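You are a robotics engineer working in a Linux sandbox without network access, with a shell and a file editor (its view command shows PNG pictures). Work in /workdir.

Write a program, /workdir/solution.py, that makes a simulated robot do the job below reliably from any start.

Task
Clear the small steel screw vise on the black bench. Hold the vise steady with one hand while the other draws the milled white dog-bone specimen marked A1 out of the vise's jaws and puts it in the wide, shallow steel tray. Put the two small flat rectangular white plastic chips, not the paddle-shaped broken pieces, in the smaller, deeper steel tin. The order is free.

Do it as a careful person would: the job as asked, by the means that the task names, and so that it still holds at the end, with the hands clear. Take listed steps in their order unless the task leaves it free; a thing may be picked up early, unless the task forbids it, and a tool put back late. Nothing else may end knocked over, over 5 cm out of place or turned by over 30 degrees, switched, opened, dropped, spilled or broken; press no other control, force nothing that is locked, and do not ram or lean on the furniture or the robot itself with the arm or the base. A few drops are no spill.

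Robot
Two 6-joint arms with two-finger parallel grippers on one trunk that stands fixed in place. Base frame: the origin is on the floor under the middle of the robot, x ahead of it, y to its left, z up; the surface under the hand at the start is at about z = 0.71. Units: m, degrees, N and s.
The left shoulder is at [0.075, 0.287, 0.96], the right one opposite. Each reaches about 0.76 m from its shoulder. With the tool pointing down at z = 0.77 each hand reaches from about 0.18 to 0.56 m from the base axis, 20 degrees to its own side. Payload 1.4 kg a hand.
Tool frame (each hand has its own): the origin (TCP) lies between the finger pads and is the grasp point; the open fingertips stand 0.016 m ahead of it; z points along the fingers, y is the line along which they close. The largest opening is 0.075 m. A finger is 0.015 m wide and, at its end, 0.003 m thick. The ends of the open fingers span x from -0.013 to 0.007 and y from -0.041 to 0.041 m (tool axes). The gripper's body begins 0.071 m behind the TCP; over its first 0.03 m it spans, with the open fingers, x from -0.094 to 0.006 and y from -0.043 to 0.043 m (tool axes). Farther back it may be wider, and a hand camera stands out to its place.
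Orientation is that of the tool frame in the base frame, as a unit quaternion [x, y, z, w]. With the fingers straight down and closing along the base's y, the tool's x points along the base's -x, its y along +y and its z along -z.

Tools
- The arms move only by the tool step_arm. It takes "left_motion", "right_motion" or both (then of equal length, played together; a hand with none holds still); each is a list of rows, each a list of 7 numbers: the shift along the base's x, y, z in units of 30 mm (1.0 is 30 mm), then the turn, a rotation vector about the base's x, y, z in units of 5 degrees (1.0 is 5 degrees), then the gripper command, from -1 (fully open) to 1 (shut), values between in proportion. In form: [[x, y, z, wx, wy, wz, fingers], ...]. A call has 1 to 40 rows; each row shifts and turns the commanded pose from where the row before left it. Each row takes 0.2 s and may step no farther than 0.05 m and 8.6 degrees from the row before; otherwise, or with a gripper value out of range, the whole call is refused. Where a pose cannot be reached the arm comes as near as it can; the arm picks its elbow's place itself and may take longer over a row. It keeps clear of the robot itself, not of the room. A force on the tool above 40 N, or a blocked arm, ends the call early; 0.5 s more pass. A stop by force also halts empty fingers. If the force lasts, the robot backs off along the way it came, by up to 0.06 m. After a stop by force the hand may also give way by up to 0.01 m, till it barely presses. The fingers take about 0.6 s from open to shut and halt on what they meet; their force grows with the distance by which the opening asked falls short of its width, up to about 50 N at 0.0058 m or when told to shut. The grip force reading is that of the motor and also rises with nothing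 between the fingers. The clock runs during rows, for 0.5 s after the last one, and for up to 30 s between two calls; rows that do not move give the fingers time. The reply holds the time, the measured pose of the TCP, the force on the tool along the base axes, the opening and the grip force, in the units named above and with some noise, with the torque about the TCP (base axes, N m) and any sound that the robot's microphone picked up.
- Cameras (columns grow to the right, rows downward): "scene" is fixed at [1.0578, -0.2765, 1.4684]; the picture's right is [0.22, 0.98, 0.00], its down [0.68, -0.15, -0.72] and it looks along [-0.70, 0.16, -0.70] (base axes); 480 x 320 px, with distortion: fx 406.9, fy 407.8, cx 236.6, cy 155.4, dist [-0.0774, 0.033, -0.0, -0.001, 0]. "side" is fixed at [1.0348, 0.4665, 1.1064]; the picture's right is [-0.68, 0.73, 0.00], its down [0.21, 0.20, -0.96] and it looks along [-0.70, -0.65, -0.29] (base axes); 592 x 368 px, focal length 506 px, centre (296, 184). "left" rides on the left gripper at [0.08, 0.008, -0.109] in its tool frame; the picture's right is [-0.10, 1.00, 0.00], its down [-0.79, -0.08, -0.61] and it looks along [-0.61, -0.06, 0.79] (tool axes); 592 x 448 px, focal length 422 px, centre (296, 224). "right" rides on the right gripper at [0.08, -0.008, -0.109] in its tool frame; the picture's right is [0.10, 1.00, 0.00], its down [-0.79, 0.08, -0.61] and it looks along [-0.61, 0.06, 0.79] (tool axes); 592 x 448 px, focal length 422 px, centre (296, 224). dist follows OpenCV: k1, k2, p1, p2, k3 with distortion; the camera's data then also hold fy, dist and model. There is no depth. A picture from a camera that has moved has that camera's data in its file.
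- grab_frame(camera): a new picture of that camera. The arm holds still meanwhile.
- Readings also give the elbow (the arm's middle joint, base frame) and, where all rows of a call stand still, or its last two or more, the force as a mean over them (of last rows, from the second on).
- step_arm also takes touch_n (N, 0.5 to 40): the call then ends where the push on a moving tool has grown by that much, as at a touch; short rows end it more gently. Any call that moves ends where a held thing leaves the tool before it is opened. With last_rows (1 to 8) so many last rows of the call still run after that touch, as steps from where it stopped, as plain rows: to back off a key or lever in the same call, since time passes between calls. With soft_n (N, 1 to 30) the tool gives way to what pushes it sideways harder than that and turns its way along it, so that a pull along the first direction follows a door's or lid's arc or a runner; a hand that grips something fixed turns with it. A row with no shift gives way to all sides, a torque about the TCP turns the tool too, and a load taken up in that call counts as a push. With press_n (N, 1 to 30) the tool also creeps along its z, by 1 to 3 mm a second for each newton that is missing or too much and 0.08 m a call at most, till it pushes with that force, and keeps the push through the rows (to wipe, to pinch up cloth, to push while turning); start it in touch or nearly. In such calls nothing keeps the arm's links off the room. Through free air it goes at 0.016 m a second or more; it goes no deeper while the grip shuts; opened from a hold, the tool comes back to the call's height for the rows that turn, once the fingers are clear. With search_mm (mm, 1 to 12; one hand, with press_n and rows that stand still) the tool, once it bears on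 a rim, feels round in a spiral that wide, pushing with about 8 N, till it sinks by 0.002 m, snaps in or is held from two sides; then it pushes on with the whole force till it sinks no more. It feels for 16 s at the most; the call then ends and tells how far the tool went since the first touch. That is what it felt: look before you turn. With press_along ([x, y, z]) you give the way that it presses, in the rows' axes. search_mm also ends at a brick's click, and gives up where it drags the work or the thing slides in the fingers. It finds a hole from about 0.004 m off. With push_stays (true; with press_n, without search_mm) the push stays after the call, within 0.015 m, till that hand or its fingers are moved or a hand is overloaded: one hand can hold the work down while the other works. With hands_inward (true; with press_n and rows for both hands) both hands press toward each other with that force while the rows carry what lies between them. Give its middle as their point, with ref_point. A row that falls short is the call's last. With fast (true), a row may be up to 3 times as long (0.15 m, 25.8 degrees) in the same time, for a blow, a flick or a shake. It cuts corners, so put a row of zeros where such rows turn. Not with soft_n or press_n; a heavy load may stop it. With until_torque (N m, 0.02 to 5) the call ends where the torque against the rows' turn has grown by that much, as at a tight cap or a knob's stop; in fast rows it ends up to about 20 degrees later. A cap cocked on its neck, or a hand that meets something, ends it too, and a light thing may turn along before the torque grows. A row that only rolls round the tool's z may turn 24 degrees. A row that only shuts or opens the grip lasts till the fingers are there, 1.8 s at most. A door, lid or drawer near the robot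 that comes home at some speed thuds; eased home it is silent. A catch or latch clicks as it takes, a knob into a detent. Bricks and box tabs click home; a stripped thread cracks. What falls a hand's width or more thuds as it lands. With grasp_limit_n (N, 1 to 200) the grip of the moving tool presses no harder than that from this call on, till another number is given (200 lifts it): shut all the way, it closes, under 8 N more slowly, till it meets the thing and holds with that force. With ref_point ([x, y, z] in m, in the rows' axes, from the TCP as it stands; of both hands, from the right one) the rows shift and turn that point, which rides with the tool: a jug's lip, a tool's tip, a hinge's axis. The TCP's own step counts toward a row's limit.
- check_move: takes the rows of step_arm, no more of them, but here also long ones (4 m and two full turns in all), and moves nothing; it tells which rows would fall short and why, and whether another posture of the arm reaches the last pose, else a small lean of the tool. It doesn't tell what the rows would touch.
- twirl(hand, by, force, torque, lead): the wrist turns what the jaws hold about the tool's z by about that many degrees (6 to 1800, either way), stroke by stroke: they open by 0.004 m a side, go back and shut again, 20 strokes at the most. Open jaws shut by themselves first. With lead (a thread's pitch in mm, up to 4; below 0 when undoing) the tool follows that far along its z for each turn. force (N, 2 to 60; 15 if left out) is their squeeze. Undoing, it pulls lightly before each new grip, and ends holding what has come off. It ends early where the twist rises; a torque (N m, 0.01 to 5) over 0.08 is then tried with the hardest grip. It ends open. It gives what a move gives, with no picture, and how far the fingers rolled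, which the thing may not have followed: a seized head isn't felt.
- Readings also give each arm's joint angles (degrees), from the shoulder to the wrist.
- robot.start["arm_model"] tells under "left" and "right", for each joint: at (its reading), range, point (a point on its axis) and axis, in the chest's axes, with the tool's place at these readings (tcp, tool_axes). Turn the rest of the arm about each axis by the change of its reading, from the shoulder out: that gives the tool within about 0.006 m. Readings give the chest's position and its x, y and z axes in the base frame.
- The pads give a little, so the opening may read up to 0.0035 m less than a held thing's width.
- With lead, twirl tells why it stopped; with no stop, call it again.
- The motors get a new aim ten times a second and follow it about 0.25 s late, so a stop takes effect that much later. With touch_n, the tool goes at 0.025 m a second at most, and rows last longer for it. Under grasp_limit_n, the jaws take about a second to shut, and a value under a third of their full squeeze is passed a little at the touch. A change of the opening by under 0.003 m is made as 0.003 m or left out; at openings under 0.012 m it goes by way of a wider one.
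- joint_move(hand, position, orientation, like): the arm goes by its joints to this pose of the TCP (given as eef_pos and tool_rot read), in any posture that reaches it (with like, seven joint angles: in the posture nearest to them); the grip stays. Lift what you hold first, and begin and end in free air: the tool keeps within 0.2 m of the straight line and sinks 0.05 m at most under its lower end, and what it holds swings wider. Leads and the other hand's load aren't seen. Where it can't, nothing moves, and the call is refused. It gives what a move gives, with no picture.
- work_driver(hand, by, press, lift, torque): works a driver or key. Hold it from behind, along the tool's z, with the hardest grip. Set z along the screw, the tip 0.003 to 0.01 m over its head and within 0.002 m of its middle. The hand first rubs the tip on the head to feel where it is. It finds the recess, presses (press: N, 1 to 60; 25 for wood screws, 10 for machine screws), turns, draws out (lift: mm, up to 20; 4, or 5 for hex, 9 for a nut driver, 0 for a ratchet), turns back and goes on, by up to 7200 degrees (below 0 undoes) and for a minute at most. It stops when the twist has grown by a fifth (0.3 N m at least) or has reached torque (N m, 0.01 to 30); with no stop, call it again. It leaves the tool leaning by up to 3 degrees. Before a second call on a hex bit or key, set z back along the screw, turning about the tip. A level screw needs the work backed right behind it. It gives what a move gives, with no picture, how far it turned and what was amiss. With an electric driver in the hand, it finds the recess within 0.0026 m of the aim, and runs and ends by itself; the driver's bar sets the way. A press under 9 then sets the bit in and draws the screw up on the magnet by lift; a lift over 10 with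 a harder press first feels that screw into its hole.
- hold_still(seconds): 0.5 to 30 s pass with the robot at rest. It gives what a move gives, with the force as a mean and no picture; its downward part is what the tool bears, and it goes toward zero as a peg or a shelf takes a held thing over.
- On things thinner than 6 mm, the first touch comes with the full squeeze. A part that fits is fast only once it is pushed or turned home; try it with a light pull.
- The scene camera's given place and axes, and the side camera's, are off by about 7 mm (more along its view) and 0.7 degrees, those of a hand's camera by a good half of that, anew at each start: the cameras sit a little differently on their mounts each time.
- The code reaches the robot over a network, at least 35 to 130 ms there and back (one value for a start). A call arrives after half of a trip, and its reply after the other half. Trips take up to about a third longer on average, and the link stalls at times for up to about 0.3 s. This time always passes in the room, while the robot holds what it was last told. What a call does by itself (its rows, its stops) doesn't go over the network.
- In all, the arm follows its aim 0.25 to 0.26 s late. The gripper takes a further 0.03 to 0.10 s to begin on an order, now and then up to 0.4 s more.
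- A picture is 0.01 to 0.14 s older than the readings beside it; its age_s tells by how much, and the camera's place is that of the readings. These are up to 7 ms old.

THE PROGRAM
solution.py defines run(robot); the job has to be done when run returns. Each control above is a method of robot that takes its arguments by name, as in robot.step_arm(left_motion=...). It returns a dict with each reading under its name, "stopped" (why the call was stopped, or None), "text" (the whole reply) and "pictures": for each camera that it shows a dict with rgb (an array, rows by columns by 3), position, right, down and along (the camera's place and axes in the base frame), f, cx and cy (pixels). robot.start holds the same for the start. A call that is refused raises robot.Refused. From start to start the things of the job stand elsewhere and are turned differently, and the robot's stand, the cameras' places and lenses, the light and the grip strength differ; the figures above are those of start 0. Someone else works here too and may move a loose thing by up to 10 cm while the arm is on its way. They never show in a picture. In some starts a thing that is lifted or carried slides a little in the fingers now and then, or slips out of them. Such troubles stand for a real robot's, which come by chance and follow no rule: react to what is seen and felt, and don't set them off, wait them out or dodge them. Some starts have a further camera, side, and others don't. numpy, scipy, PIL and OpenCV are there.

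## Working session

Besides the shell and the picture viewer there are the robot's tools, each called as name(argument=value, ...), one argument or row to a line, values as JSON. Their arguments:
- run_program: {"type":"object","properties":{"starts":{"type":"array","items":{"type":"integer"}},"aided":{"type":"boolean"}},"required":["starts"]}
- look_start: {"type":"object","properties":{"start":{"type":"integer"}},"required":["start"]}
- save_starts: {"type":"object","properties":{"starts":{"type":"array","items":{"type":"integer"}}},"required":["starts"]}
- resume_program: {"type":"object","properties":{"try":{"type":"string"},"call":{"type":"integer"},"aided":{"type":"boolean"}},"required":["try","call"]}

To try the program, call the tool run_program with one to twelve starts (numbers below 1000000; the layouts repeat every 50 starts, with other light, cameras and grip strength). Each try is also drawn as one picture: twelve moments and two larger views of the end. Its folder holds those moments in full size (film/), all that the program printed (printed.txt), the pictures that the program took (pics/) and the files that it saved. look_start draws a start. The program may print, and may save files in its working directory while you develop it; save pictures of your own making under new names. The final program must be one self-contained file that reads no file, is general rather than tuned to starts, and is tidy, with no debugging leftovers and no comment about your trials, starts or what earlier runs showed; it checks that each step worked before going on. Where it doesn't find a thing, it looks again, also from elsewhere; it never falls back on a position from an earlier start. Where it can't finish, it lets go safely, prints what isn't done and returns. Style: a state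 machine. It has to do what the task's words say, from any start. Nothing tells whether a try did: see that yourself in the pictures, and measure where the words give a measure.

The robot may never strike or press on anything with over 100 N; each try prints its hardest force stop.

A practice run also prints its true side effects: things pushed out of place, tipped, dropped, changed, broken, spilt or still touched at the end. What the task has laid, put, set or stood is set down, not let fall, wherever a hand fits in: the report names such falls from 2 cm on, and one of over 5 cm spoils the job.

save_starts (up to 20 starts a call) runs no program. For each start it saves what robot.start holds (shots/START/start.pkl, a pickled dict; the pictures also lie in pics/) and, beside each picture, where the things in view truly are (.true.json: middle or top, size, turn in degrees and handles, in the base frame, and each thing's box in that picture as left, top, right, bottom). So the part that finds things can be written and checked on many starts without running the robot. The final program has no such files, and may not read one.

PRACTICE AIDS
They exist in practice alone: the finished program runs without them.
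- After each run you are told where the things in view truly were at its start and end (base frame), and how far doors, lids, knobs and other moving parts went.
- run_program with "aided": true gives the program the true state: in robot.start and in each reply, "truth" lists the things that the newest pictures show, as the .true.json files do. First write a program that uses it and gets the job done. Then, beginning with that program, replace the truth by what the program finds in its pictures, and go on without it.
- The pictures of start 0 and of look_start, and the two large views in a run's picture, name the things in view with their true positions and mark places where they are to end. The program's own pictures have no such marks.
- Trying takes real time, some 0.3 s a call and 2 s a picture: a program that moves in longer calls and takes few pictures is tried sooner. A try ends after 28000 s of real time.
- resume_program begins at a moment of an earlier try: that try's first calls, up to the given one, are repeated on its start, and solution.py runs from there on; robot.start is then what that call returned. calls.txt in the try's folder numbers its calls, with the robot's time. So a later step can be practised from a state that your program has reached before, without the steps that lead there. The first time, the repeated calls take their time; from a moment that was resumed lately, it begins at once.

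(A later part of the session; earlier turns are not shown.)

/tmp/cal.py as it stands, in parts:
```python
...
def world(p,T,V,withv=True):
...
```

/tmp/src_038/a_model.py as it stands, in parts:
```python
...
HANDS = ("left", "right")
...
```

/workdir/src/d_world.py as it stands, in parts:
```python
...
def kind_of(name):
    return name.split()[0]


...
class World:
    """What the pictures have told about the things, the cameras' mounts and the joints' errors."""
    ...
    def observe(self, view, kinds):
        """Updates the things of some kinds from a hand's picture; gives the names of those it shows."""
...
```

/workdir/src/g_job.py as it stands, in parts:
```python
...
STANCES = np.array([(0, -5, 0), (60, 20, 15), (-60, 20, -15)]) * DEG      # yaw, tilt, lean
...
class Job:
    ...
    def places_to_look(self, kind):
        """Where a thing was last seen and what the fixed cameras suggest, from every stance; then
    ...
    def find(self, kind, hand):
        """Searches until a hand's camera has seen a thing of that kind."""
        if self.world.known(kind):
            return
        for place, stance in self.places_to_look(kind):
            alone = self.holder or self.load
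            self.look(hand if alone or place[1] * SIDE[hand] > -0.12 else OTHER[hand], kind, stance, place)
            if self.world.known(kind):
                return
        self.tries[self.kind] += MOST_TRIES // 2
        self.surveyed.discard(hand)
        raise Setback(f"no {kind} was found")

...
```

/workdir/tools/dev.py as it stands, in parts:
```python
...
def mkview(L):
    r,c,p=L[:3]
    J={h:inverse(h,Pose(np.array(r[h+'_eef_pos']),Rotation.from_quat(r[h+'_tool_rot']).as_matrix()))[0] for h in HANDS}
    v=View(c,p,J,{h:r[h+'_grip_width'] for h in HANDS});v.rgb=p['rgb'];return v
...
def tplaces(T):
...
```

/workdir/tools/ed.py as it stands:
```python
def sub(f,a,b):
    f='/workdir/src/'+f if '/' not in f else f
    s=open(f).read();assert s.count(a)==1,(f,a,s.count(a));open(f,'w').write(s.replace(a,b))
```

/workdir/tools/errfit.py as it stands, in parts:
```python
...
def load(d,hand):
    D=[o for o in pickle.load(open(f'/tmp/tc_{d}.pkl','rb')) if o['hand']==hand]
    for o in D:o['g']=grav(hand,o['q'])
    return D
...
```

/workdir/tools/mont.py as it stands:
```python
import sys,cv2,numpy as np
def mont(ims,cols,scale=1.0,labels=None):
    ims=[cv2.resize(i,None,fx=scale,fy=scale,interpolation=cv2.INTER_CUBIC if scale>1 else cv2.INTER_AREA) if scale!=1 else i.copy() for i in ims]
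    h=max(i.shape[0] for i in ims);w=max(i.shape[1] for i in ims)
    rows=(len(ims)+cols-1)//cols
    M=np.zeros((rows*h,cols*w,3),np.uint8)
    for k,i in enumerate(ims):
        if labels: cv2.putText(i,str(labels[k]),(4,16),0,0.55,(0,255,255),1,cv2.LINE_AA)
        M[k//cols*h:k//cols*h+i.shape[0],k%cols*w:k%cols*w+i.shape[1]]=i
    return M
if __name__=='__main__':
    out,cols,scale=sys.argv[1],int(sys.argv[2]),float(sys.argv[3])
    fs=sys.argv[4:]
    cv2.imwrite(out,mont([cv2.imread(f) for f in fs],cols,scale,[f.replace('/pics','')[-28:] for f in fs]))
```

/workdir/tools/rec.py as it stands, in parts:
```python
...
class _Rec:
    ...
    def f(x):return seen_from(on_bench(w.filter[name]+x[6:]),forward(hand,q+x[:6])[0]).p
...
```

```bash
cd /workdir && cat src/e_plan.py src/f_move.py
```

```text
# ----------------------------------------------------------------------------------- planning

def handle(x, y, z, closing, skew, lean, width, depth, cost, play=20):
    """Where the pads may close on a thing: ranges of x, y and z (mm), the direction of closing and
    how far the hand may be skewed and leant against it (degrees), the width there, how far the
    fingertips reach past the point (mm), a cost that ranks the handles, and by how much the open
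    fingers should clear the width (mm)."""
    return [np.array([x, y, z, (-skew, skew), (-62, 62), (-lean, lean), (8, play)]
                     + [(value, value) for value in (closing + flip, width, depth, cost)], float)
            for flip in (0, 180)]


HANDLES = {
    VISE: handle((22, 22), (50.5, 50.5), (31, 38), 0, 3, 4, 30, 8, 0.0)         # bracket's sides
    + handle((12, 32), (50.5, 50.5), (37, 40), 90, 5, 12, 8.6, 4, 0.6)          # bracket's faces
    + handle((21, 21), (-30, -30), (33, 37), 0, 90, 4, 24.6, 7, 0.1)            # post
    + handle((-30, -20), (2.5, 2.5), (30, 30), 90, 3, 40, 26, 6, 0.1)           # stem
    + handle((14, 14), (-49, 50), (10, 12), 0, 3, 4, 46, 4, 0.6),               # base plate
    CHIP: handle((-9, 9), (0, 0), (0, 0), 90, 22, 0, 18, 0, 0.0)
    + handle((0, 0), (-2, 2), (0, 0), 0, 14, 0, 30, 0, 0.3),
    LYING: handle((-45, -28), (0, 0), (0, 0), 90, 22, 0, 20, 0, 0.0)
    + handle((28, 45), (0, 0), (0, 0), 90, 22, 0, 20, 0, 0.0),
    **{shape: handle((-47, -27), (0, 0), (z - 1, z + 6), 90, 28, 22, 2, 6, 0.0, 25)
       + handle((27, 47), (0, 0), (z - 1, z + 6), 90, 28, 22, 2, 6, 0.0, 25)
       for shape, z in ((STANDING, 10), (CLAMPED, 30))}}
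UNFIT = 30.0
HOVER = 0.05
FLOOR = 0.004


class Plan(namedtuple("Plan", "pose opening width cost sample pull", defaults=[None])):
    """A hand pose with the fingers' opening, the width they will meet, the cost, the sample that
    the search found it by, and for a drag the pull. The fields may hold a whole batch."""

    def first(self):
        return Plan(pick(self.pose, 0), *(field[0] for field in self[1:5]))


def evolve(cost, samples, rng, rounds=10):
    """Random search in the unit cube that narrows down on its best samples; gives them, best first."""
    costs = cost(samples)
    for spread in np.geomspace(0.15, 0.015, rounds):
        best = np.argsort(costs)[:24]
        children = np.repeat(samples[best], 10, 0)
        children += spread * rng.normal(size=children.shape) * (rng.random(children.shape) < 0.6)
        children = np.clip(children, 0, 0.999)
        samples, costs = np.vstack([samples[best], children]), np.r_[costs[best], cost(children)]
    return samples[np.argsort(costs)]


def shortfall(value, wanted, least):
    """No cost above the wanted value, a cost of 3 at the least, and a prohibitive one below it."""
    lack = np.maximum(wanted - value, 0) / (wanted - least)
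    return 3 * np.minimum(lack, 1) ** 2 + (lack > 1) * (UNFIT + 10 * lack)


def separation(spheres, others, lift=0.0):
    """How near an arm comes to the other arm, on a way up by lift."""
    a, b = (np.float32(centres - BENCH * UP) for centres, _ in (spheres, others))
    squares = dot(a, a)[..., None] + dot(b, b)[..., None, :] - 2 * a @ np.swapaxes(b, -1, -2)
    below = b[..., None, :, 2] - a[..., 2:]
    squares += (below - np.clip(below, 0, lift)) ** 2 - below ** 2
    return (np.sqrt(np.maximum(squares, 0)) - np.float32(spheres[1][:, None] + others[1])).min((-1, -2))


def closeness(spheres, others):
    return shortfall(separation(spheres, others, 0.12), 0.045, 0.012)


def from_shoulder(hand, points):
    return np.linalg.norm((points - shoulder(hand))[..., :2], axis=-1)


def unlike(poses, near):
    """The cost of departing from an earlier plan."""
    if near is None:
        return 0
    return (3 * np.minimum(np.linalg.norm(turn_between(near.pose.R, poses.R), axis=-1), 0.4)
            + 20 * np.minimum(np.linalg.norm(poses.p - near.pose.p, axis=-1), 0.03))


def seeded(samples, near):
    return samples if near is None else np.vstack([near.sample, samples])


class Planner:
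    """Chooses hand poses that can be reached and that keep clear of everything."""

    def __init__(self, world):
        self.world = world
        self.rng = np.random.default_rng(0)
        self.crowded_from = np.inf

    def gaps(self, centres, radii, but):
        """How far spheres are from the things."""
        gap = np.full(centres.shape[:-1], 0.05)
        low = centres[..., 2] - radii < BENCH + 0.075
        for thing in self.world.things(but):
            near = low & (np.abs(centres - thing.pose.p).max(-1) < thing.shape.radius + 0.07)
            gap[near] = np.minimum(gap[near], thing.distance(centres[near]) - (radii + 0 * gap)[near])
        return gap

    def pose_cost(self, hand, poses, opening, others=None, but=None):
        """What speaks against poses that the hand comes down to from above."""
        joints, spare = inverse(hand, poses)
        spare = np.minimum(spare, inverse(hand, shifted(poses, HOVER * UP))[1])
        cost = shortfall(spare, 0.025, 0.005) + 0.1 * joints[:, 5] ** 2
        good = np.flatnonzero(cost < UNFIT)
        cost[cost >= UNFIT] += 10 * UNFIT
        centres, radii = arm_spheres(hand, pick(poses, good), (opening + 0 * cost)[good])
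        gap = np.min([self.gaps(centres + lift * UP, radii, but) for lift in (0, 0.015, 0.035)], 0)
        height = centres[..., 2] - radii - BENCH
        crowded = np.minimum(centres[..., 0] + radii - self.crowded_from, 0.1 - height)
        cost[good] += (shortfall(gap[:, :FINGER_COUNT].min(1), 0.008, 0.001)
                       + shortfall(height[:, ABOVE_PADS].min(1), 0.012, 0.004)
                       + shortfall(np.minimum(gap, height)[:, FINGER_COUNT:].min(1), 0.02, 0.003)
                       + 100 * np.maximum(crowded[:, FINGER_COUNT:], 0).max(1))
        if others is not None:
            cost[good] += closeness((centres, radii), others)
        return cost

    def grips(self, hand, name, samples, others=None, near=None):
        """The grips on a thing that samples of the unit cube stand for."""
        thing = self.world.thing(name)
        flat = thing.shape in (CHIP, LYING)
        table = np.array(HANDLES[thing.shape])
        low, high = np.moveaxis(table[(samples[:, 0] * len(table)).astype(int)], -1, 0)
        values = low + (high - low) * np.pad(samples[:, 1:], ((0, 0), (0, 4)))
        x, y, z, skew, tilt, lean, play, closing, width, depth, rank = values.T
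        R = thing.pose.R @ tool_turn((closing - 90 + skew) * DEG, tilt * DEG, lean * DEG)
        pad = np.c_[np.clip(tilt / 5, -4, 4) * flat, 0 * depth, 1000 * FINGERTIP - depth] / 1000
        poses = Pose(to_base(thing.pose, values[:, :3] / 1000) - (R @ pad[..., None])[..., 0], R)
        opening = (width + play) / 1000
        cost = self.pose_cost(hand, poses, opening, others) + rank + unlike(poses, near)
        cost += (tilt / (45 if flat else 70)) ** 2 + (1.5 - 1.5 * samples[:, 7]) ** 2
        if thing.shape is not VISE:
            shut = finger_centres(poses, width / 1000)
            cost += shortfall(self.gaps(shut, FINGERS[:, 3], name).min(1), 0.008, 0.002)
            cost += (skew / 16) ** 2 + (lean / 16) ** 2
            cost += ((np.abs(x) - 33 * (thing.shape is not CHIP)) / 10) ** 2
        if thing.shape.upright:
            # The foot of a thing on edge can kick out from under fingers that pinch it high up.
            cost += (1 + (skew / 10) ** 2) * 2 * samples[:, 3] ** 2
        return Plan(poses, opening, width / 1000, cost, samples)

    def grip(self, hand, name, others=None, near=None, to=None):
        """The best grip on a thing. With near, one like that earlier plan is preferred; with to,
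        the hand must be able to keep it when the thing is at that place."""
        def grips(samples):
            plan = self.grips(hand, name, samples, others, near)
            if to is None:
                return plan
            there = carried(plan.pose, self.world.thing(name).pose, on_bench(to))
            return plan._replace(cost=plan.cost + self.pose_cost(hand, there, plan.opening, but=name))

        samples = seeded(self.rng.random((3000, 8)), near)
        return grips(evolve(lambda v: grips(v).cost, samples, self.rng)[:1]).first()

    def hold(self, hand, near=None):
        """A grip on the vise, chosen together with the other hand's grip on the specimen."""
        def holds(v):
            return self.grips(hand, "vise", v, near=near)

        def draws(v):
            return self.grips(OTHER[hand], "specimen", v)

        def cost(v):
            hold, draw = holds(v[:, :8]), draws(v[:, 8:])
            return hold.cost + draw.cost + closeness(arm_spheres(OTHER[hand], draw.pose, draw.opening),
                                                     arm_spheres(hand, hold.pose, hold.opening))

        halves = []
        for grips in (holds, draws):
            samples = self.rng.random((8000, 8))
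            costs = grips(samples).cost
            fit = np.argsort(costs)[:max(30, (costs < UNFIT).sum())]
            halves.append(samples[self.rng.choice(fit, 3000)])
        samples = np.hstack(halves)
        kinds = (samples[:, 0] * len(HANDLES[VISE])).astype(int)
        best = np.vstack([evolve(cost, samples[kinds == kind], self.rng, 3)[:24] for kind in set(kinds)])
        best = evolve(cost, seeded(best, near), self.rng, 14)[:1]
        return holds(best[:, :8])._replace(cost=cost(best), sample=best).first()

    def search(self, poses, cost, low, high, near=None):
        """The best parameters within bounds, and a plan with their pose and cost."""
        def values(samples):
            return low + (high - low) * samples

        samples = seeded(self.rng.random((3000, len(low))), near)
        best = evolve(lambda v: cost(values(v)), samples, self.rng)[:1]
        return values(best)[0], Plan(pick(poses(values(best)), 0), 0.0, 0.0, cost(values(best))[0], best[0])

    def setdown(self, hand, name, load, others, spared, near=None):
        """A hand pose that sets the load down inside a container, away from the spared points;
        with no container named, on bare bench where the other hand can take it over."""
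        opening, level = load.width + 0.012, BENCH + FLOOR * bool(name) + 0.004
        tips = np.array([(x, y * opening / 2, FINGERTIP) for x in (-0.006, 0.006) for y in (-1, 1)])
        if name:
            box = self.world.thing(name)
            frame, inner = box.pose, (box.shape.box_middle + box.shape.box_half).max(0)[:2] - 0.007
        else:
            frame, inner = on_bench(self.world.middle()), np.array([0.1, 0.16])

        def poses(v):
            R = tool_turn(v[:, 2], v[:, 3], v[:, 4])
            p = to_base(frame, v[:, :3] * [1, 1, 0]) - R @ load.points.mean(0)
            p[:, 2] = level - (np.vstack([load.points, tips]) @ R[:, 2].T).min(0)
            return Pose(p, R)

        def cost(v):
            candidates = poses(v)
            placed = to_base(candidates, load.points)
            total = self.pose_cost(hand, candidates, opening, others) + unlike(candidates, near)
            if name:
                total += shortfall((inner - np.abs(box.local(placed)[..., :2])).min((1, 2)), 0.02, 0.004)
            else:
                total += shortfall(self.world.room(placed).min(1), 0.045, 0.015)
                total += 30 * np.maximum(from_shoulder(OTHER[hand], placed.mean(1)) - 0.45, 0)
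            total += shortfall(level - placed[..., 2].mean(1), -0.011, -0.018)
            total += 6 * (1 - candidates.R[:, 2] @ load.up) + 0.3 * dot(v[:, :2], v[:, :2] / inner ** 2)
            for point in spared:
                total += 30 * np.maximum(0.035 - np.linalg.norm((placed.mean(1) - point)[:, :2], axis=1), 0)
            return total

        limits = np.r_[inner, np.pi, 62 * DEG, 30 * DEG]
        return self.search(poses, cost, -limits, limits, near)[1]

    def drag(self, hand, name, near=None):
        """Where shut fingertips can press on a thing to pull it into the open, and the pull.
        The hand stays steep, or the fingertips would slide off."""
        thing = self.world.thing(name)
        top = thing.shape.box_middle[0] + thing.shape.box_half[0]
        outline = to_base(thing.pose, thing.shape.points[::3])
        spots = np.maximum(top[:2] - 0.005, 0)

        def poses(v):
            R = tool_turn(v[:, 2], v[:, 3], v[:, 4])
            spot = to_base(thing.pose, np.c_[v[:, :2], top[2] + 0.003 + 0 * v[:, 0]])
            tip = np.outer(np.clip(0.02 * v[:, 3], -0.006, 0.006), [1, 0, 0]) + FINGERTIP * UP
            return Pose(spot - (R @ tip[..., None])[..., 0], R)

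        def cost(v):
            start, pull = poses(v), heading(v[:, 5]) * v[:, 6:]
            total = unlike(start, near) + dot(v[:, 3:5], v[:, 3:5]) + dot(v[:, :2], v[:, :2] / top[:2] ** 2)
            total += shortfall(-start.R[:, 2, 2], np.cos(36 * DEG), np.cos(41 * DEG))
            total += np.max([self.pose_cost(hand, shifted(start, share * pull), 0.0)
                             for share in (0, 0.25, 0.6, 1)], 0)
            for other in self.world.things(name):
                least = min(other.distance(outline).min(), 0.003)
                gap = [other.distance(outline + share * pull[:, None]).min(1) for share in (0.25, 0.6, 1)]
                total += shortfall(np.min(gap, 0), least + 0.006, least - 0.001)
            end = thing.pose.p + pull
            total += 100 * np.maximum(0.035 - self.world.room(end), 0) + 10 * v[:, 6]
            return total + 40 * np.maximum(from_shoulder(hand, end) - 0.54, 0)

        limits = np.r_[spots, np.pi, 40 * DEG, 40 * DEG, np.pi]
        best, plan = self.search(poses, cost, np.r_[-limits, 0.03], np.r_[limits, 0.08], near)
        return plan._replace(pull=heading(best[5]) * best[6])

    def room_for(self, name):
        """A place for the vise, a short way off, that leaves more room round a thing."""
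        def merit(place):
            gaps = {other: self.world.gap(Thing(VISE, on_bench(place)), other)
                    for other in self.world.shapes if other != "vise"}
            return gaps[name] + 5 * min(*gaps.values(), 0.015)

        return max(self.world.filter["vise"] + 0.06 * heading(np.linspace(90, 270, 19) * DEG), key=merit)

    def viewpoint(self, hand, thing, name, stance, others, load):
        """A hand pose, turned much like a stance, from which its camera has a clear view of a thing."""
        target, nearest = thing.pose.p, 0.245 + 1.2 * thing.shape.radius
        own = np.arctan2(*(target - shoulder(hand))[1::-1])
        points = to_base(thing.pose, thing.shape.points[::len(thing.shape.points) // 7])

        def poses(v):
            R = tool_turn(own + v[:, 0], v[:, 1], v[:, 2])
            return Pose(target - v[:, 3:] * (R @ CAMERA_AIM) - R @ CAMERA_PLACE[hand], R)

        def cost(v):
            candidates = poses(v)
            sight = -candidates.R @ CAMERA_AIM
            total = self.pose_cost(hand, candidates, WIDEST, others) + 10 * (v[:, 3] - nearest)
            total += np.square(v[:, :3] - stance) @ [1.5, 4, 4]
            total += shortfall(sight[:, 2], STEEP + 0.15, STEEP + 0.02)
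            if thing.shape.upright:
                total += 15 * np.maximum(0.5 - np.abs(sight @ thing.pose.R[:, 1]), 0)
            for other in self.world.fixtures(name):
                total += 8 * other.hides(points, target + v[:, 3:] * sight).mean(1)
            along = np.clip(sight @ (others[0] - target).T, 0, v[:, 3:])
            aside = np.linalg.norm(others[0] - target - along[..., None] * sight[:, None], axis=-1) - others[1]
            total += 5 * np.clip(1 - aside.min(1) / thing.shape.radius, 0, 1)
            if load:
                total += 20 * (1 - candidates.R[:, 2] @ load.up)
                total += shortfall(to_base(candidates, load.points)[..., 2].min(1) - BENCH, 0.12, 0.1)
            return total + shortfall(candidates.p[:, 2] - BENCH, 0.14, 0.125)

        return self.search(poses, cost, np.r_[np.array([-100, -25, -30]) * DEG, nearest],
                           np.r_[np.array([100, 35, 30]) * DEG, nearest + 0.15])[1]


# ------------------------------------------------------------------------------------- moving

CLEAR, CRUISE = BENCH + 0.075, BENCH + 0.16
PARKED = {hand: Pose(np.array([0.17, 0.52 * side, 0.93]), tool_turn(np.pi / 2 * side, 0.0, 0.0))
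          for hand, side in SIDE.items()}
STILL = [0.0] * 6


def alike(a, b, within):
    return (np.linalg.norm((a.p - b.p)[:2]) < within
            and np.linalg.norm(turn_between(a.R, b.R)) < 10 * DEG)


def overhead(hand, pose):
    """The pose at cruising height over a lower one. A stretched arm bounces, so it is drawn in."""
    if pose.p[2] >= CRUISE:
        return pose
    above = shifted(pose, (CRUISE - pose.p[2]) * UP)
    stretch = np.interp(inverse(hand, above)[0][2], [15 * DEG, 60 * DEG], [0.05, 0])
    return shifted(above, stretch * unit((shoulder(hand) - pose.p) * [1, 1, 0]))


def eased(count):
    """How far along a way each of count steps leads, with a gentle start and stop."""
    speeds = np.minimum(np.arange(count) + 0.5, 3)
    shares = np.r_[0, np.cumsum(np.minimum(speeds, speeds[::-1]))]
    return shares[:, None] / shares[-1]


def rows_of(path):
    """The steps along a path in step_arm's units."""
    return np.c_[np.diff(path.p, axis=0) / 0.03, turn_between(path.R[:-1], path.R[1:]) / (5 * DEG)]


class Arms:
    """Moves the hands to true poses, allowing for the joints' errors and friction."""

    def __init__(self, robot, world):
        self.robot, self.world, self.reading = robot, world, robot.start
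        self.asked = dict.fromkeys(HANDS, WIDEST)

    def joints(self, hand):
        R = Rotation.from_quat(self.reading[hand + "_tool_rot"]).as_matrix()
        return inverse(hand, Pose(np.array(self.reading[hand + "_eef_pos"], float), R))[0]

    def pose(self, hand):
        return forward(hand, self.joints(hand) + self.world.joint_error(hand))[0]

    def opening(self, hand):
        return self.reading[hand + "_grip_width"]

    def grips_something(self, hand):
        squeezes = self.reading[hand + "_gripper_force"] > 5
        return self.asked[hand] == 0 and self.opening(hand) > 0.0006 and squeezes

    def spheres(self, hand):
        return arm_spheres(hand, self.pose(hand), self.opening(hand))

    def view(self, camera):
        picture = self.robot.grab_frame(camera=camera)["pictures"][camera]
        return View(camera, picture, {hand: self.joints(hand) for hand in HANDS},
                    {hand: self.opening(hand) for hand in HANDS})

    def path(self, hand, start, end, pace):
        """Poses to command between two true poses: even in the joints, and never sagging."""
        first, last = (inverse(hand, pose)[0] - self.world.joint_error(hand) for pose in (start, end))
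        last = np.clip(last, JOINT_LOW, JOINT_HIGH)
        for shares in map(eased, range(1, 200)):
            path = forward(hand, first + shares * (last - first))[0]
            line = path.p[0] + shares * (path.p[-1] - path.p[0])
            path.p[:, 2] = np.maximum(path.p[:, 2], line[:, 2])
            if alike(start, end, 0.09):
                path = Pose(line, path.R)
            if np.linalg.norm(rows_of(path).reshape(-1, 3), axis=1).max() <= pace:
                break
        return path

    def play(self, rows, rest=1, **options):
        """Plays rows for one or both hands, with the fingers as they were last asked."""
        length = max(map(len, rows.values())) + rest
        padded = {hand: [[*map(float, row), 1 - 2 * self.asked[hand] / WIDEST]
                         for row in [*own, *[STILL] * (length - len(own))]] for hand, own in rows.items()}
        for begin in range(0, length, 40):
            motions = {hand + "_motion": own[begin:begin + 40] for hand, own in padded.items()}
            try:
                self.reading = self.robot.step_arm(**motions, **options)
            except self.robot.Refused as refusal:
                raise Setback(f"a move was refused: {refusal}") from refusal
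            if self.reading["stopped"]:
                raise Setback(f"a move was {self.reading['stopped']}")

    def fingers(self, hand, opening, **options):
        self.asked[hand] = float(opening)
        self.play({hand: []}, rest=3, **options)

    def slide(self, hand, goal, pace=0.65, **options):
        self.play({hand: rows_of(self.path(hand, self.pose(hand), goal, pace))}, **options)

    def rise(self, hand):
        """Lifts the hand straight up and with care till it is clear, then to cruising height."""
        start = self.pose(hand)
        for step in (0.02, 0.04, 0.04):
            height = self.pose(hand).p[2]
            if height < CLEAR:
                self.slide(hand, shifted(start, (height + step - start.p[2]) * UP))
        for _ in range(2):
            if self.pose(hand).p[2] < CRUISE - 0.012:
                self.slide(hand, overhead(hand, start))

    def passes_clear(self, hand, start, end):
        """Whether the way between two poses keeps clear of the other arm."""
        joints = np.linspace(inverse(hand, start)[0], inverse(hand, end)[0], 25)
        spheres = arm_spheres(hand, forward(hand, joints)[0], max(self.opening(hand), self.asked[hand]))
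        apart = separation(spheres, self.spheres(OTHER[hand]))
        return apart.min() > min(0.025, apart[0] - 0.003, apart[-1] - 0.003)

    def travel(self, hand, goal):
        """Takes a hand up, across above everything on the bench, and down to its goal."""
        self.rise(hand)
        start, above = self.pose(hand), overhead(hand, goal)
        aside = [-0.04, 0.13 * SIDE[hand], 0.02]
        for stops in ([above], [shifted(start, aside), shifted(above, aside), above]):
            if all(self.passes_clear(hand, *leg) for leg in zip([start] + stops, stops)):
                break
        else:
            raise Setback(f"the other arm is in the {hand} hand's way")
        for stop in stops:
            self.slide(hand, stop, 0.8 if self.grips_something(hand) else 1.4, rest=2)
        if goal.p[2] < CRUISE:
            self.slide(hand, goal, rest=2)

    def park(self, hand):
        if np.linalg.norm(self.pose(hand).p - PARKED[hand].p) > 0.08:
            self.travel(hand, PARKED[hand])

    def haul(self, hand, goal):
        """Moves a hand to a pose against friction, then takes the strain off the soft joints."""
        lag = np.zeros(3)
        for _ in range(3):
            if not alike(self.pose(hand), goal, 0.01):
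                self.slide(hand, goal, 0.15, rest=2)
                lag += goal.p - self.pose(hand).p
        self.slide(hand, shifted(self.pose(hand), -0.7 * lag), 0.3)

    def descend(self, hand, goal, touch=False):
        """Lowers the hand to a pose in shrinking steps; with touch, on until it rests on something.
        The joints are soft, so steps that the hand does not follow only build up a light push.
        Tells whether it got there."""
        bottom = goal.p[2] - 0.012 * touch
        mark, push, lag = np.inf, np.zeros(3), 0.0
        for _ in range(30):
            now = self.pose(hand).p
            if now[2] < mark - 0.002:
                mark, push = now[2], np.zeros(3)
            move = (goal.p - now) * [1, 1, 0] * (np.linalg.norm(push[:2]) < 0.007)
            height, aside = now[2] - goal.p[2], np.linalg.norm(move)
            step = np.clip(0.4 * height, 0.004, 0.015)
            blocked = -push[2] > (0.011 if height < 0.008 else 0.018 + step) or lag > 0.038
            if blocked or now[2] < bottom + 0.0015 and aside < 0.003:
                break
            move[2] = max(-step * (aside < 0.0025 + 0.15 * abs(height)), bottom - now[2])
            self.slide(hand, Pose(now + move, goal.R))
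            push += move
            lag = max(lag + self.pose(hand).p[2] - now[2] - move[2], 0)
        error = self.pose(hand).p - goal.p
        return error[2] < 0.011 and np.linalg.norm(error[:2]) < 0.006
```

```bash
cd /workdir && cat > tools/touchtest.py <<'EOF'
from dev import *
d=sys.argv[1]
LOG=pickle.load(open(f'/workdir/runs/{d}/log.pkl','rb'))
for i in range(int(sys.argv[2]),min(int(sys.argv[3]),len(LOG))):
    L=LOG[i]
    if len(L)<6 or L[1] not in HANDS: continue
    out=[]
    for cs in (False,True):
        w=World(['left','right']);f=w.filter;f.names,f.mean,f.cov,sh,wanted=L[5];w.shapes={n:globals()[k] for n,k in sh.items()};w.chip_count=50;w.anchored=set(HANDS)
        v=mkview(L);w.close_search=cs
        seen=w.observe(v,wanted)
        out.append([(n,np.round(w.filter[n],3).tolist()) for n in seen if kind_of(n)=='chip'])
    print(i,L[1],out,[np.round(p,3).tolist() for k,p in tplaces(L[3]) if k=='chip'])
EOF
cd tools && timeout 500 python3 touchtest.py 041_start205 34 70
```

```text
34 left [[], []] [[0.586, 0.211, 0.087], [0.693, -0.017, 0.035]]
35 left [[], []] [[0.586, 0.211, 0.087], [0.693, -0.017, 0.035]]
36 left [[], []] [[0.586, 0.211, 0.087], [0.693, -0.017, 0.035]]
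37 left [[], [('chip 51', [0.693, 0.013, 0.081])]] [[0.586, 0.211, 0.087], [0.693, -0.017, 0.035]]
38 left [[], []] [[0.586, 0.211, 0.087], [0.693, -0.017, 0.035]]
39 left [[], []] [[0.586, 0.211, 0.087], [0.693, -0.017, 0.035]]
40 left [[], []] [[0.586, 0.211, 0.087], [0.693, -0.017, 0.035]]
41 left [[], [('chip 51', [0.693, 0.015, 0.087])]] [[0.586, 0.211, 0.087], [0.693, -0.017, 0.035]]
42 left [[], []] [[0.586, 0.211, 0.087], [0.693, -0.017, 0.035]]
43 left [[], []] [[0.586, 0.211, 0.087], [0.693, -0.017, 0.035]]
44 left [[], []] [[0.586, 0.211, 0.087], [0.693, -0.017, 0.035]]
45 left [[], []] [[0.586, 0.211, 0.087], [0.693, -0.017, 0.035]]
46 left [[], [('chip 51', [0.694, 0.016, 0.087])]] [[0.586, 0.211, 0.087], [0.693, -0.017, 0.035]]
47 left [[], []] [[0.586, 0.211, 0.087], [0.693, -0.017, 0.035]]
48 left [[], []] [[0.586, 0.211, 0.087], [0.693, -0.017, 0.035]]
49 left [[], []] [[0.586, 0.211, 0.087], [0.693, -0.017, 0.035]]
50 left [[], [('chip 51', [0.69, 0.017, 0.089])]] [[0.586, 0.211, 0.087], [0.693, -0.017, 0.035]]
51 left [[], []] [[0.586, 0.211, 0.087], [0.693, -0.017, 0.035]]
52 left [[], []] [[0.586, 0.211, 0.087], [0.693, -0.017, 0.035]]
53 left [[], []] [[0.586, 0.211, 0.087], [0.693, -0.017, 0.035]]
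54 left [[], []] [[0.586, 0.211, 0.087], [0.693, -0.017, 0.035]]
55 left [[], [('chip 51', [0.692, 0.015, 0.086])]] [[0.586, 0.211, 0.087], [0.693, -0.017, 0.035]]
56 left [[], [('chip 51', [0.691, 0.015, 0.096])]] [[0.586, 0.211, 0.087], [0.693, -0.017, 0.035]]
57 left [[], []] [[0.586, 0.211, 0.087], [0.693, -0.017, 0.035]]
58 left [[], []] [[0.586, 0.211, 0.087], [0.693, -0.017, 0.035]]
59 left [[], [('chip 51', [0.693, 0.016, 0.082])]] [[0.586, 0.211, 0.087], [0.693, -0.017, 0.035]]
60 left [[], []] [[0.586, 0.211, 0.087], [0.693, -0.017, 0.035]]
61 left [[], []] [[0.586, 0.211, 0.087], [0.693, -0.017, 0.035]]
62 left [[], []] [[0.586, 0.211, 0.087], [0.693, -0.017, 0.035]]
63 right [[], []] [[0.586, 0.211, 0.087], [0.693, -0.017, 0.035]]
64 right [[], []] [[0.586, 0.211, 0.087], [0.693, -0.017, 0.035]]
65 right [[], []] [[0.586, 0.211, 0.087], [0.693, -0.017, 0.035]]
66 right [[], []] [[0.586, 0.211, 0.087], [0.693, -0.017, 0.035]]
67 right [[], []] [[0.586, 0.211, 0.087], [0.693, -0.017, 0.035]]
68 right [[], []] [[0.586, 0.211, 0.087], [0.693, -0.017, 0.035]]
69 right [[], []] [[0.586, 0.211, 0.087], [0.693, -0.017, 0.035]]
```

```bash
cd /workdir && python3 - <<'EOF'
exec(open('/workdir/tools/ed.py').read())
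sub('g_job.py','''        for place, stance in self.places_to_look(kind):
            alone = self.holder or self.load
''','''        for looks, (place, stance) in enumerate(self.places_to_look(kind)):
            self.world.close_search = kind == "chip" and looks >= len(STANCES)
            alone = self.holder or self.load
''')
EOF
awk 'length>112{print FILENAME": "FNR": "length}' src/*.py; tools/build.sh dev && echo built
```

```text
built
```

run_program(
  starts=[205,355,405],
  aided=true,
)

```text
start 205: the program ran to its end; ended at 574 s after 323 calls; force stops 0; side effects: none; picture: runs/042_start205/film.png
truly, at the start (base frame, m): lower grip middle [0.607, -0.003, 0.732], turned -90.0 degrees; dog-bone specimen middle [0.695, 0.009, 0.713], turned 178.0 degrees; steel sample tray middle [0.504, -0.206, 0.727], turned -52.0 degrees; plastic offcut middle [0.534, 0.06, 0.712], turned 8.0 degrees; scrap tin middle [0.586, 0.215, 0.735], turned 97.0 degrees; plastic offcut middle [0.692, -0.015, 0.712], turned 7.0 degrees; lower grip jaw middle [0.63, 0.012, 0.739], slid to 0.002 (shut 0.0, open 0.006); lower grip clamp screw middle [0.629, 0.077, 0.74], turned to 480.0 degrees (shut 0.0, open 1320.0)
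truly, at the end (base frame, m): lower grip middle [0.603, -0.006, 0.732], turned -94.0 degrees; dog-bone specimen middle [0.489, -0.192, 0.715], turned 82.0 degrees; steel sample tray middle [0.5, -0.21, 0.727], turned -49.0 degrees; plastic offcut middle [0.585, 0.208, 0.716], turned 2.0 degrees; scrap tin middle [0.586, 0.215, 0.735], turned 97.0 degrees; plastic offcut middle [0.59, 0.237, 0.716], turned 16.0 degrees
truly, parts that move: lower grip jaw slides from 0 (shut) to 6 (open) mm: 2 at the start, 2 to 2 on the way, 2 at the end; lower grip clamp screw turns from 0 (shut) to 1320 (open) degrees: 480 at the start, 479.9 to 481.5 on the way, 480.6 at the end; green buffer plunger slides from 0 (shut) to 19 (open) mm: -0 at the start, -0 to -0 on the way, -0 at the end; first strip end turns from 0 (shut) to 90 (open) degrees: -0 at the start, -0 to -0 on the way, -0 at the end; second strip end turns from 0 (shut) to 90 (open) degrees: 0 at the start, 0 to 0 on the way, 0 at the end; blue buffer plunger slides from 0 (shut) to 19 (open) mm: -0 at the start, -0 to -0 on the way, -0 at the end; red buffer plunger slides from 0 (shut) to 19 (open) mm: -0 at the start, -0 to -0 on the way, -0 at the end; third strip end turns from 0 (shut) to 90 (open) degrees: 0 at the start, 0 to 0 on the way, 0 at the end

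start 355: the program ran to its end; ended at 614 s after 339 calls; force stops 0; side effects: none; picture: runs/042_start355/film.png
truly, at the start (base frame, m): lower grip middle [0.607, -0.003, 0.732], turned -90.0 degrees; dog-bone specimen middle [0.695, 0.009, 0.713], turned 178.0 degrees; steel sample tray middle [0.504, -0.206, 0.727], turned -52.0 degrees; plastic offcut middle [0.534, 0.06, 0.712], turned 8.0 degrees; scrap tin middle [0.586, 0.215, 0.735], turned 97.0 degrees; plastic offcut middle [0.692, -0.015, 0.712], turned 7.0 degrees; lower grip clamp screw middle [0.629, 0.077, 0.74], turned to 480.0 degrees (shut 0.0, open 1320.0); lower grip jaw middle [0.63, 0.012, 0.739], slid to 0.002 (shut 0.0, open 0.006); green buffer plunger middle [0.73, 0.137, 0.764], slid to -0.0 (shut 0.0, open 0.019); red buffer plunger middle [0.738, 0.25, 0.764], slid to -0.0 (shut 0.0, open 0.019); spring buffer middle [0.73, 0.137, 0.73], turned -68.0 degrees; spent specimen piece middle [0.715, 0.075, 0.711], turned 180.0 degrees; blue buffer plunger middle [0.758, 0.197, 0.764], slid to -0.0 (shut 0.0, open 0.019); spring buffer middle [0.738, 0.25, 0.73], turned -104.0 degrees; spring buffer middle [0.758, 0.197, 0.73], turned -81.0 degrees
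truly, at the end (base frame, m): lower grip middle [0.604, -0.026, 0.732], turned -94.0 degrees; dog-bone specimen middle [0.496, -0.188, 0.715], turned 85.0 degrees; steel sample tray middle [0.504, -0.206, 0.727], turned -52.0 degrees; plastic offcut middle [0.581, 0.211, 0.716], turned 6.0 degrees; scrap tin middle [0.586, 0.215, 0.735], turned 97.0 degrees; plastic offcut middle [0.592, 0.189, 0.716], turned -4.0 degrees
truly, parts that move: lower grip clamp screw turns from 0 (shut) to 1320 (open) degrees: 480 at the start, 480 to 481.9 on the way, 480.5 at the end; lower grip jaw slides from 0 (shut) to 6 (open) mm: 2 at the start, 2 to 2 on the way, 2 at the end; green buffer plunger slides from 0 (shut) to 19 (open) mm: -0 at the start, -0 to -0 on the way, -0 at the end; red buffer plunger slides from 0 (shut) to 19 (open) mm: -0 at the start, -0 to -0 on the way, -0 at the end; blue buffer plunger slides from 0 (shut) to 19 (open) mm: -0 at the start, -0 to -0 on the way, -0 at the end; first strip end turns from 0 (shut) to 90 (open) degrees: -0 at the start, -0 to -0 on the way, 0 at the end; second strip end turns from 0 (shut) to 90 (open) degrees: 0 at the start, 0 to 0 on the way, 0 at the end; third strip end turns from 0 (shut) to 90 (open) degrees: 0 at the start, 0 to 0 on the way, 0 at the end

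start 405: the program ran to its end; ended at 1543 s after 795 calls; force stops 2, the hardest at 40 N; side effects: none; picture: runs/042_start405/film.png
truly, at the start (base frame, m): lower grip middle [0.607, -0.003, 0.732], turned -90.0 degrees; dog-bone specimen middle [0.695, 0.009, 0.713], turned 178.0 degrees; steel sample tray middle [0.504, -0.206, 0.727], turned -52.0 degrees; plastic offcut middle [0.534, 0.06, 0.712], turned 8.0 degrees; scrap tin middle [0.586, 0.215, 0.735], turned 97.0 degrees; plastic offcut middle [0.692, -0.015, 0.712], turned 7.0 degrees; lower grip jaw middle [0.63, 0.012, 0.739], slid to 0.002 (shut 0.0, open 0.006); lower grip clamp screw middle [0.629, 0.077, 0.74], turned to 480.0 degrees (shut 0.0, open 1320.0)
truly, at the end (base frame, m): lower grip middle [0.598, -0.02, 0.732], turned -93.0 degrees; dog-bone specimen middle [0.495, -0.195, 0.715], turned 70.0 degrees; steel sample tray middle [0.504, -0.206, 0.727], turned -52.0 degrees; plastic offcut middle [0.596, 0.21, 0.716], turned -4.0 degrees; scrap tin middle [0.586, 0.215, 0.735], turned 97.0 degrees; plastic offcut middle [0.695, -0.014, 0.712], turned 18.0 degrees
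truly, parts that move: lower grip jaw slides from 0 (shut) to 6 (open) mm: 2 at the start, 2 to 2 on the way, 2 at the end; lower grip clamp screw turns from 0 (shut) to 1320 (open) degrees: 480 at the start, 479.4 to 480.2 on the way, 479.4 at the end; green buffer plunger slides from 0 (shut) to 19 (open) mm: -0 at the start, -0 to -0 on the way, -0 at the end; first strip end turns from 0 (shut) to 90 (open) degrees: -0 at the start, -0 to -0 on the way, 0 at the end; second strip end turns from 0 (shut) to 90 (open) degrees: 0 at the start, 0 to 0 on the way, 0 at the end; blue buffer plunger slides from 0 (shut) to 19 (open) mm: -0 at the start, -0 to -0 on the way, -0 at the end; red buffer plunger slides from 0 (shut) to 19 (open) mm: -0 at the start, -0 to -0 on the way, -0 at the end; third strip end turns from 0 (shut) to 90 (open) degrees: 0 at the start, 0 to 0 on the way, 0 at the end
The chip was set down in the tin, but no picture shows it there.
Setback: a move was stopped in row 5 (left hand): the force on the tool passed its limit at 40 N (the readings are from after the stop); the commanded pose is now the measured one.
Setback: a move was stopped in row 2 (left hand): the force on the tool passed its limit at 40 N (the readings are from after the stop); the commanded pose is now the measured one.
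Setback: no chip was found.
Not done: 1 chip still to be put in the tin.
```

```bash
cd /workdir && python3 tools/sum.py 042_start405 042_start205
```

```text
042_start405 p4Lvs p5Lvs p6Lvsc p7Lvsc p9Lv6c5n p10Lvcn p11Ln p12Lvsn p13Rv18s19c17n20 p14Rvscn p15Rvscn p18Rc8t p19Rs4c4t p20Rvs4cn4t p21Rvst 
  slide_vise Nonel#41 p22Lv6s6 (572 22 38.9 y1 l-10 t26) s1.3/1.3/1.2 w26 o46 c0.3 sp29 d(0 1 0) w27.4 g16 p23Rs5c4n5v 
  hold_vise specl#64 p24Rscv (515 -2 37.6 y1 l19 t37) s1.2/1.1/1.1 w26 o46 c6.0 sp122 d(0 2 1) w26.2 g18 
  take specl#76 p25Ls4 (667 39 14.0 y-16 l0 t46) s1.4/1.3/1.1 w20 o40 c5.2 sp15 d(4 -3 -1) w19.2 g15 put specl#95 p26Lt7 p27Lt 
  take chipl#122 p28Lcn5v4 (524 81 15.5 y13 l0 t34) s1.2/1.2/1.0 w18 o35 c1.1 sp99 d(11 -7 -1) w17.3 g16 put chipl#145 p29Ln5 p30Lnv p31Ln p32Ln p33Ln4tv4 p34Lnv p35Lv5 p36Ln4 p37Lnv4 p38Lt5v4 p39Ln5v6 p40Lt5 p41Lv p42Ln5v4 p43Ln p44Lnv p45Ln4 p46Ln p47Lv p48Ln p49Ln5v4 p50Lv p51Ln4t4v4 p52Lnv p53Lt6 p54Ltv p55L p56Lt7v6 p57Lnv p58Lt4 p59Lt5vc 
  slide_vise chipr#289 p60Rv4c4 (515 4 39.5 y2 l10 t16) s1.3/1.3/1.1 w26 o46 c0.3 sp30 d(-1 0 -2) w27.4 g17 p61Ltv 
  take chipl#314 p62L !!a move was stopped in row 5 (left hand): the force on the tool passed its limit at 40 N (the readings are from!! 
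  take chipl#321 p63L p64Lcv !!a move was stopped in row 2 (left hand): the force on the tool passed its limit at 40 N (the readings are from!! p65Lvc 
  drag chipl#347 p66Lc p67Ltv p68Ln p69Ltv p70Ltv p71Ln p72Ltv p73Lnt5v5 p74Rtv p75Rtv p76Ln p77Ln p78Ltv p79L p80Ln p81Lntv p82Lnv p83Rtvc 
  drag chipl#431 p84Lc5 p85Lv p86L p87Ltv p88Lv p89Lnv p90Lt4v p91Rtv p92Lnv p93Ln p94Rntv p95Ln p96Lt5v5 p97L p98Ln p99Lntv p100Rtv p101Lnv p102Ln p103Rntv p104Ln p105Lv p106Ltv p107Lv p108Lt6v4 p109Rt p110Lnt4v p111Ln p112Rtv p113Lnv p114Lt4v4 p115Lv5 p116Rt p117Ln p118Rtv p119Rt p120Ln5 p121Ln4 p122Rt p123R p124Ln4 p125Rt p126R p127Lnv p128Rtv p129Ln4 p130Rtv p131Rtv p132Ln p133Ln p134Rtv p135Rt p136Ln p137Rt p138Rtv4 p139Lt7 p140Rt p141Ln p142Rtv p143Rt p144Lt4v p145Lnt4 p146Rt p147R p148Ln4 p149R p150R !!no chip was found!! 
  check_vise chipl#770 p151Lt8v6 
  slide_vise chipl#773 p152Lt4v (464 0 38.9 y1 l-9 t26) s1.2/1.2/1.0 w26 o46 c0.3 sp108 d(1 1 -1) w27.5 g16 
  check_vise chipl#792 p153Lt4v 
  finish chipl#794
042_start205 p4Lvs p5Lvs p6Lvs p7Lvs p9Lv6nc p10Lvnc p11Ln p12Lvsn p13Rv17s18n18c16 p14Rvsnc p15Rv4s4n p17Rs8n9c7t p18Rs4n5c4t p19Rvsnct p20Rvst 
  slide_vise Nonel#40 p21Lv59s5 p22Lvst (533 -18 38.9 y-6 l-10 t25) s1.2/1.1/1.1 w26 o46 c0.3 sp40 d(-1 -2 -2) w27.5 g17 p23Rs6n6c4v 
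  hold_vise specl#69 p24Rsnv (514 -4 37.2 y6 l16 t42) s1.2/1.2/1.1 w26 o46 c6.6 sp134 d(1 1 2) w26.5 g16 
  take specl#80 p25Ls (667 42 13.9 y-13 l0 t46) s1.4/1.3/1.1 w20 o40 c5.6 sp17 d(2 -3 0) w19.0 g16 put specl#101 p26Lt5 p27Lt 
  take chipl#129 p28Ln6c5v6 (522 83 15.0 y8 l-0 t39) s1.2/1.2/1.0 w18 o37 c1.1 sp122 d(5 -2 0) w17.0 g16 put chipl#149 p29Ln5 p30Lnv p31Ln4v4 p32Lnv p33Lv5 p34Ln p35Lnv p36Ltv p37Lnv4 p38Lt4 p39Lvc 
  slide_vise chipr#205 p40Rnvc (517 -3 39.5 y7 l11 t16) s1.3/1.2/1.1 w26 o46 c0.2 sp30 d(-1 0 -3) w27.5 g18 p41Lt6v 
  drag chipl#230 p42Lc4 p43Lvc 
  take chipl#252 p44Lc (632 42 15.1 y-22 l0 t38) s1.5/1.3/1.2 w18 o38 c5.7 sp20 d(5 -2 1) w17.0 g17 put chipl#273 p45Ln5 p46Ln 
  check_vise chipl#297 p47Lt5v4 
  slide_vise chipl#299 p48Ltv (462 -19 38.9 y2 l-9 t26) s1.2/1.1/1.0 w26 o46 c0.3 sp97 d(1 2 -1) w27.5 g16 
  check_vise chipl#320 p49Ltv 
  finish chipl#322
```

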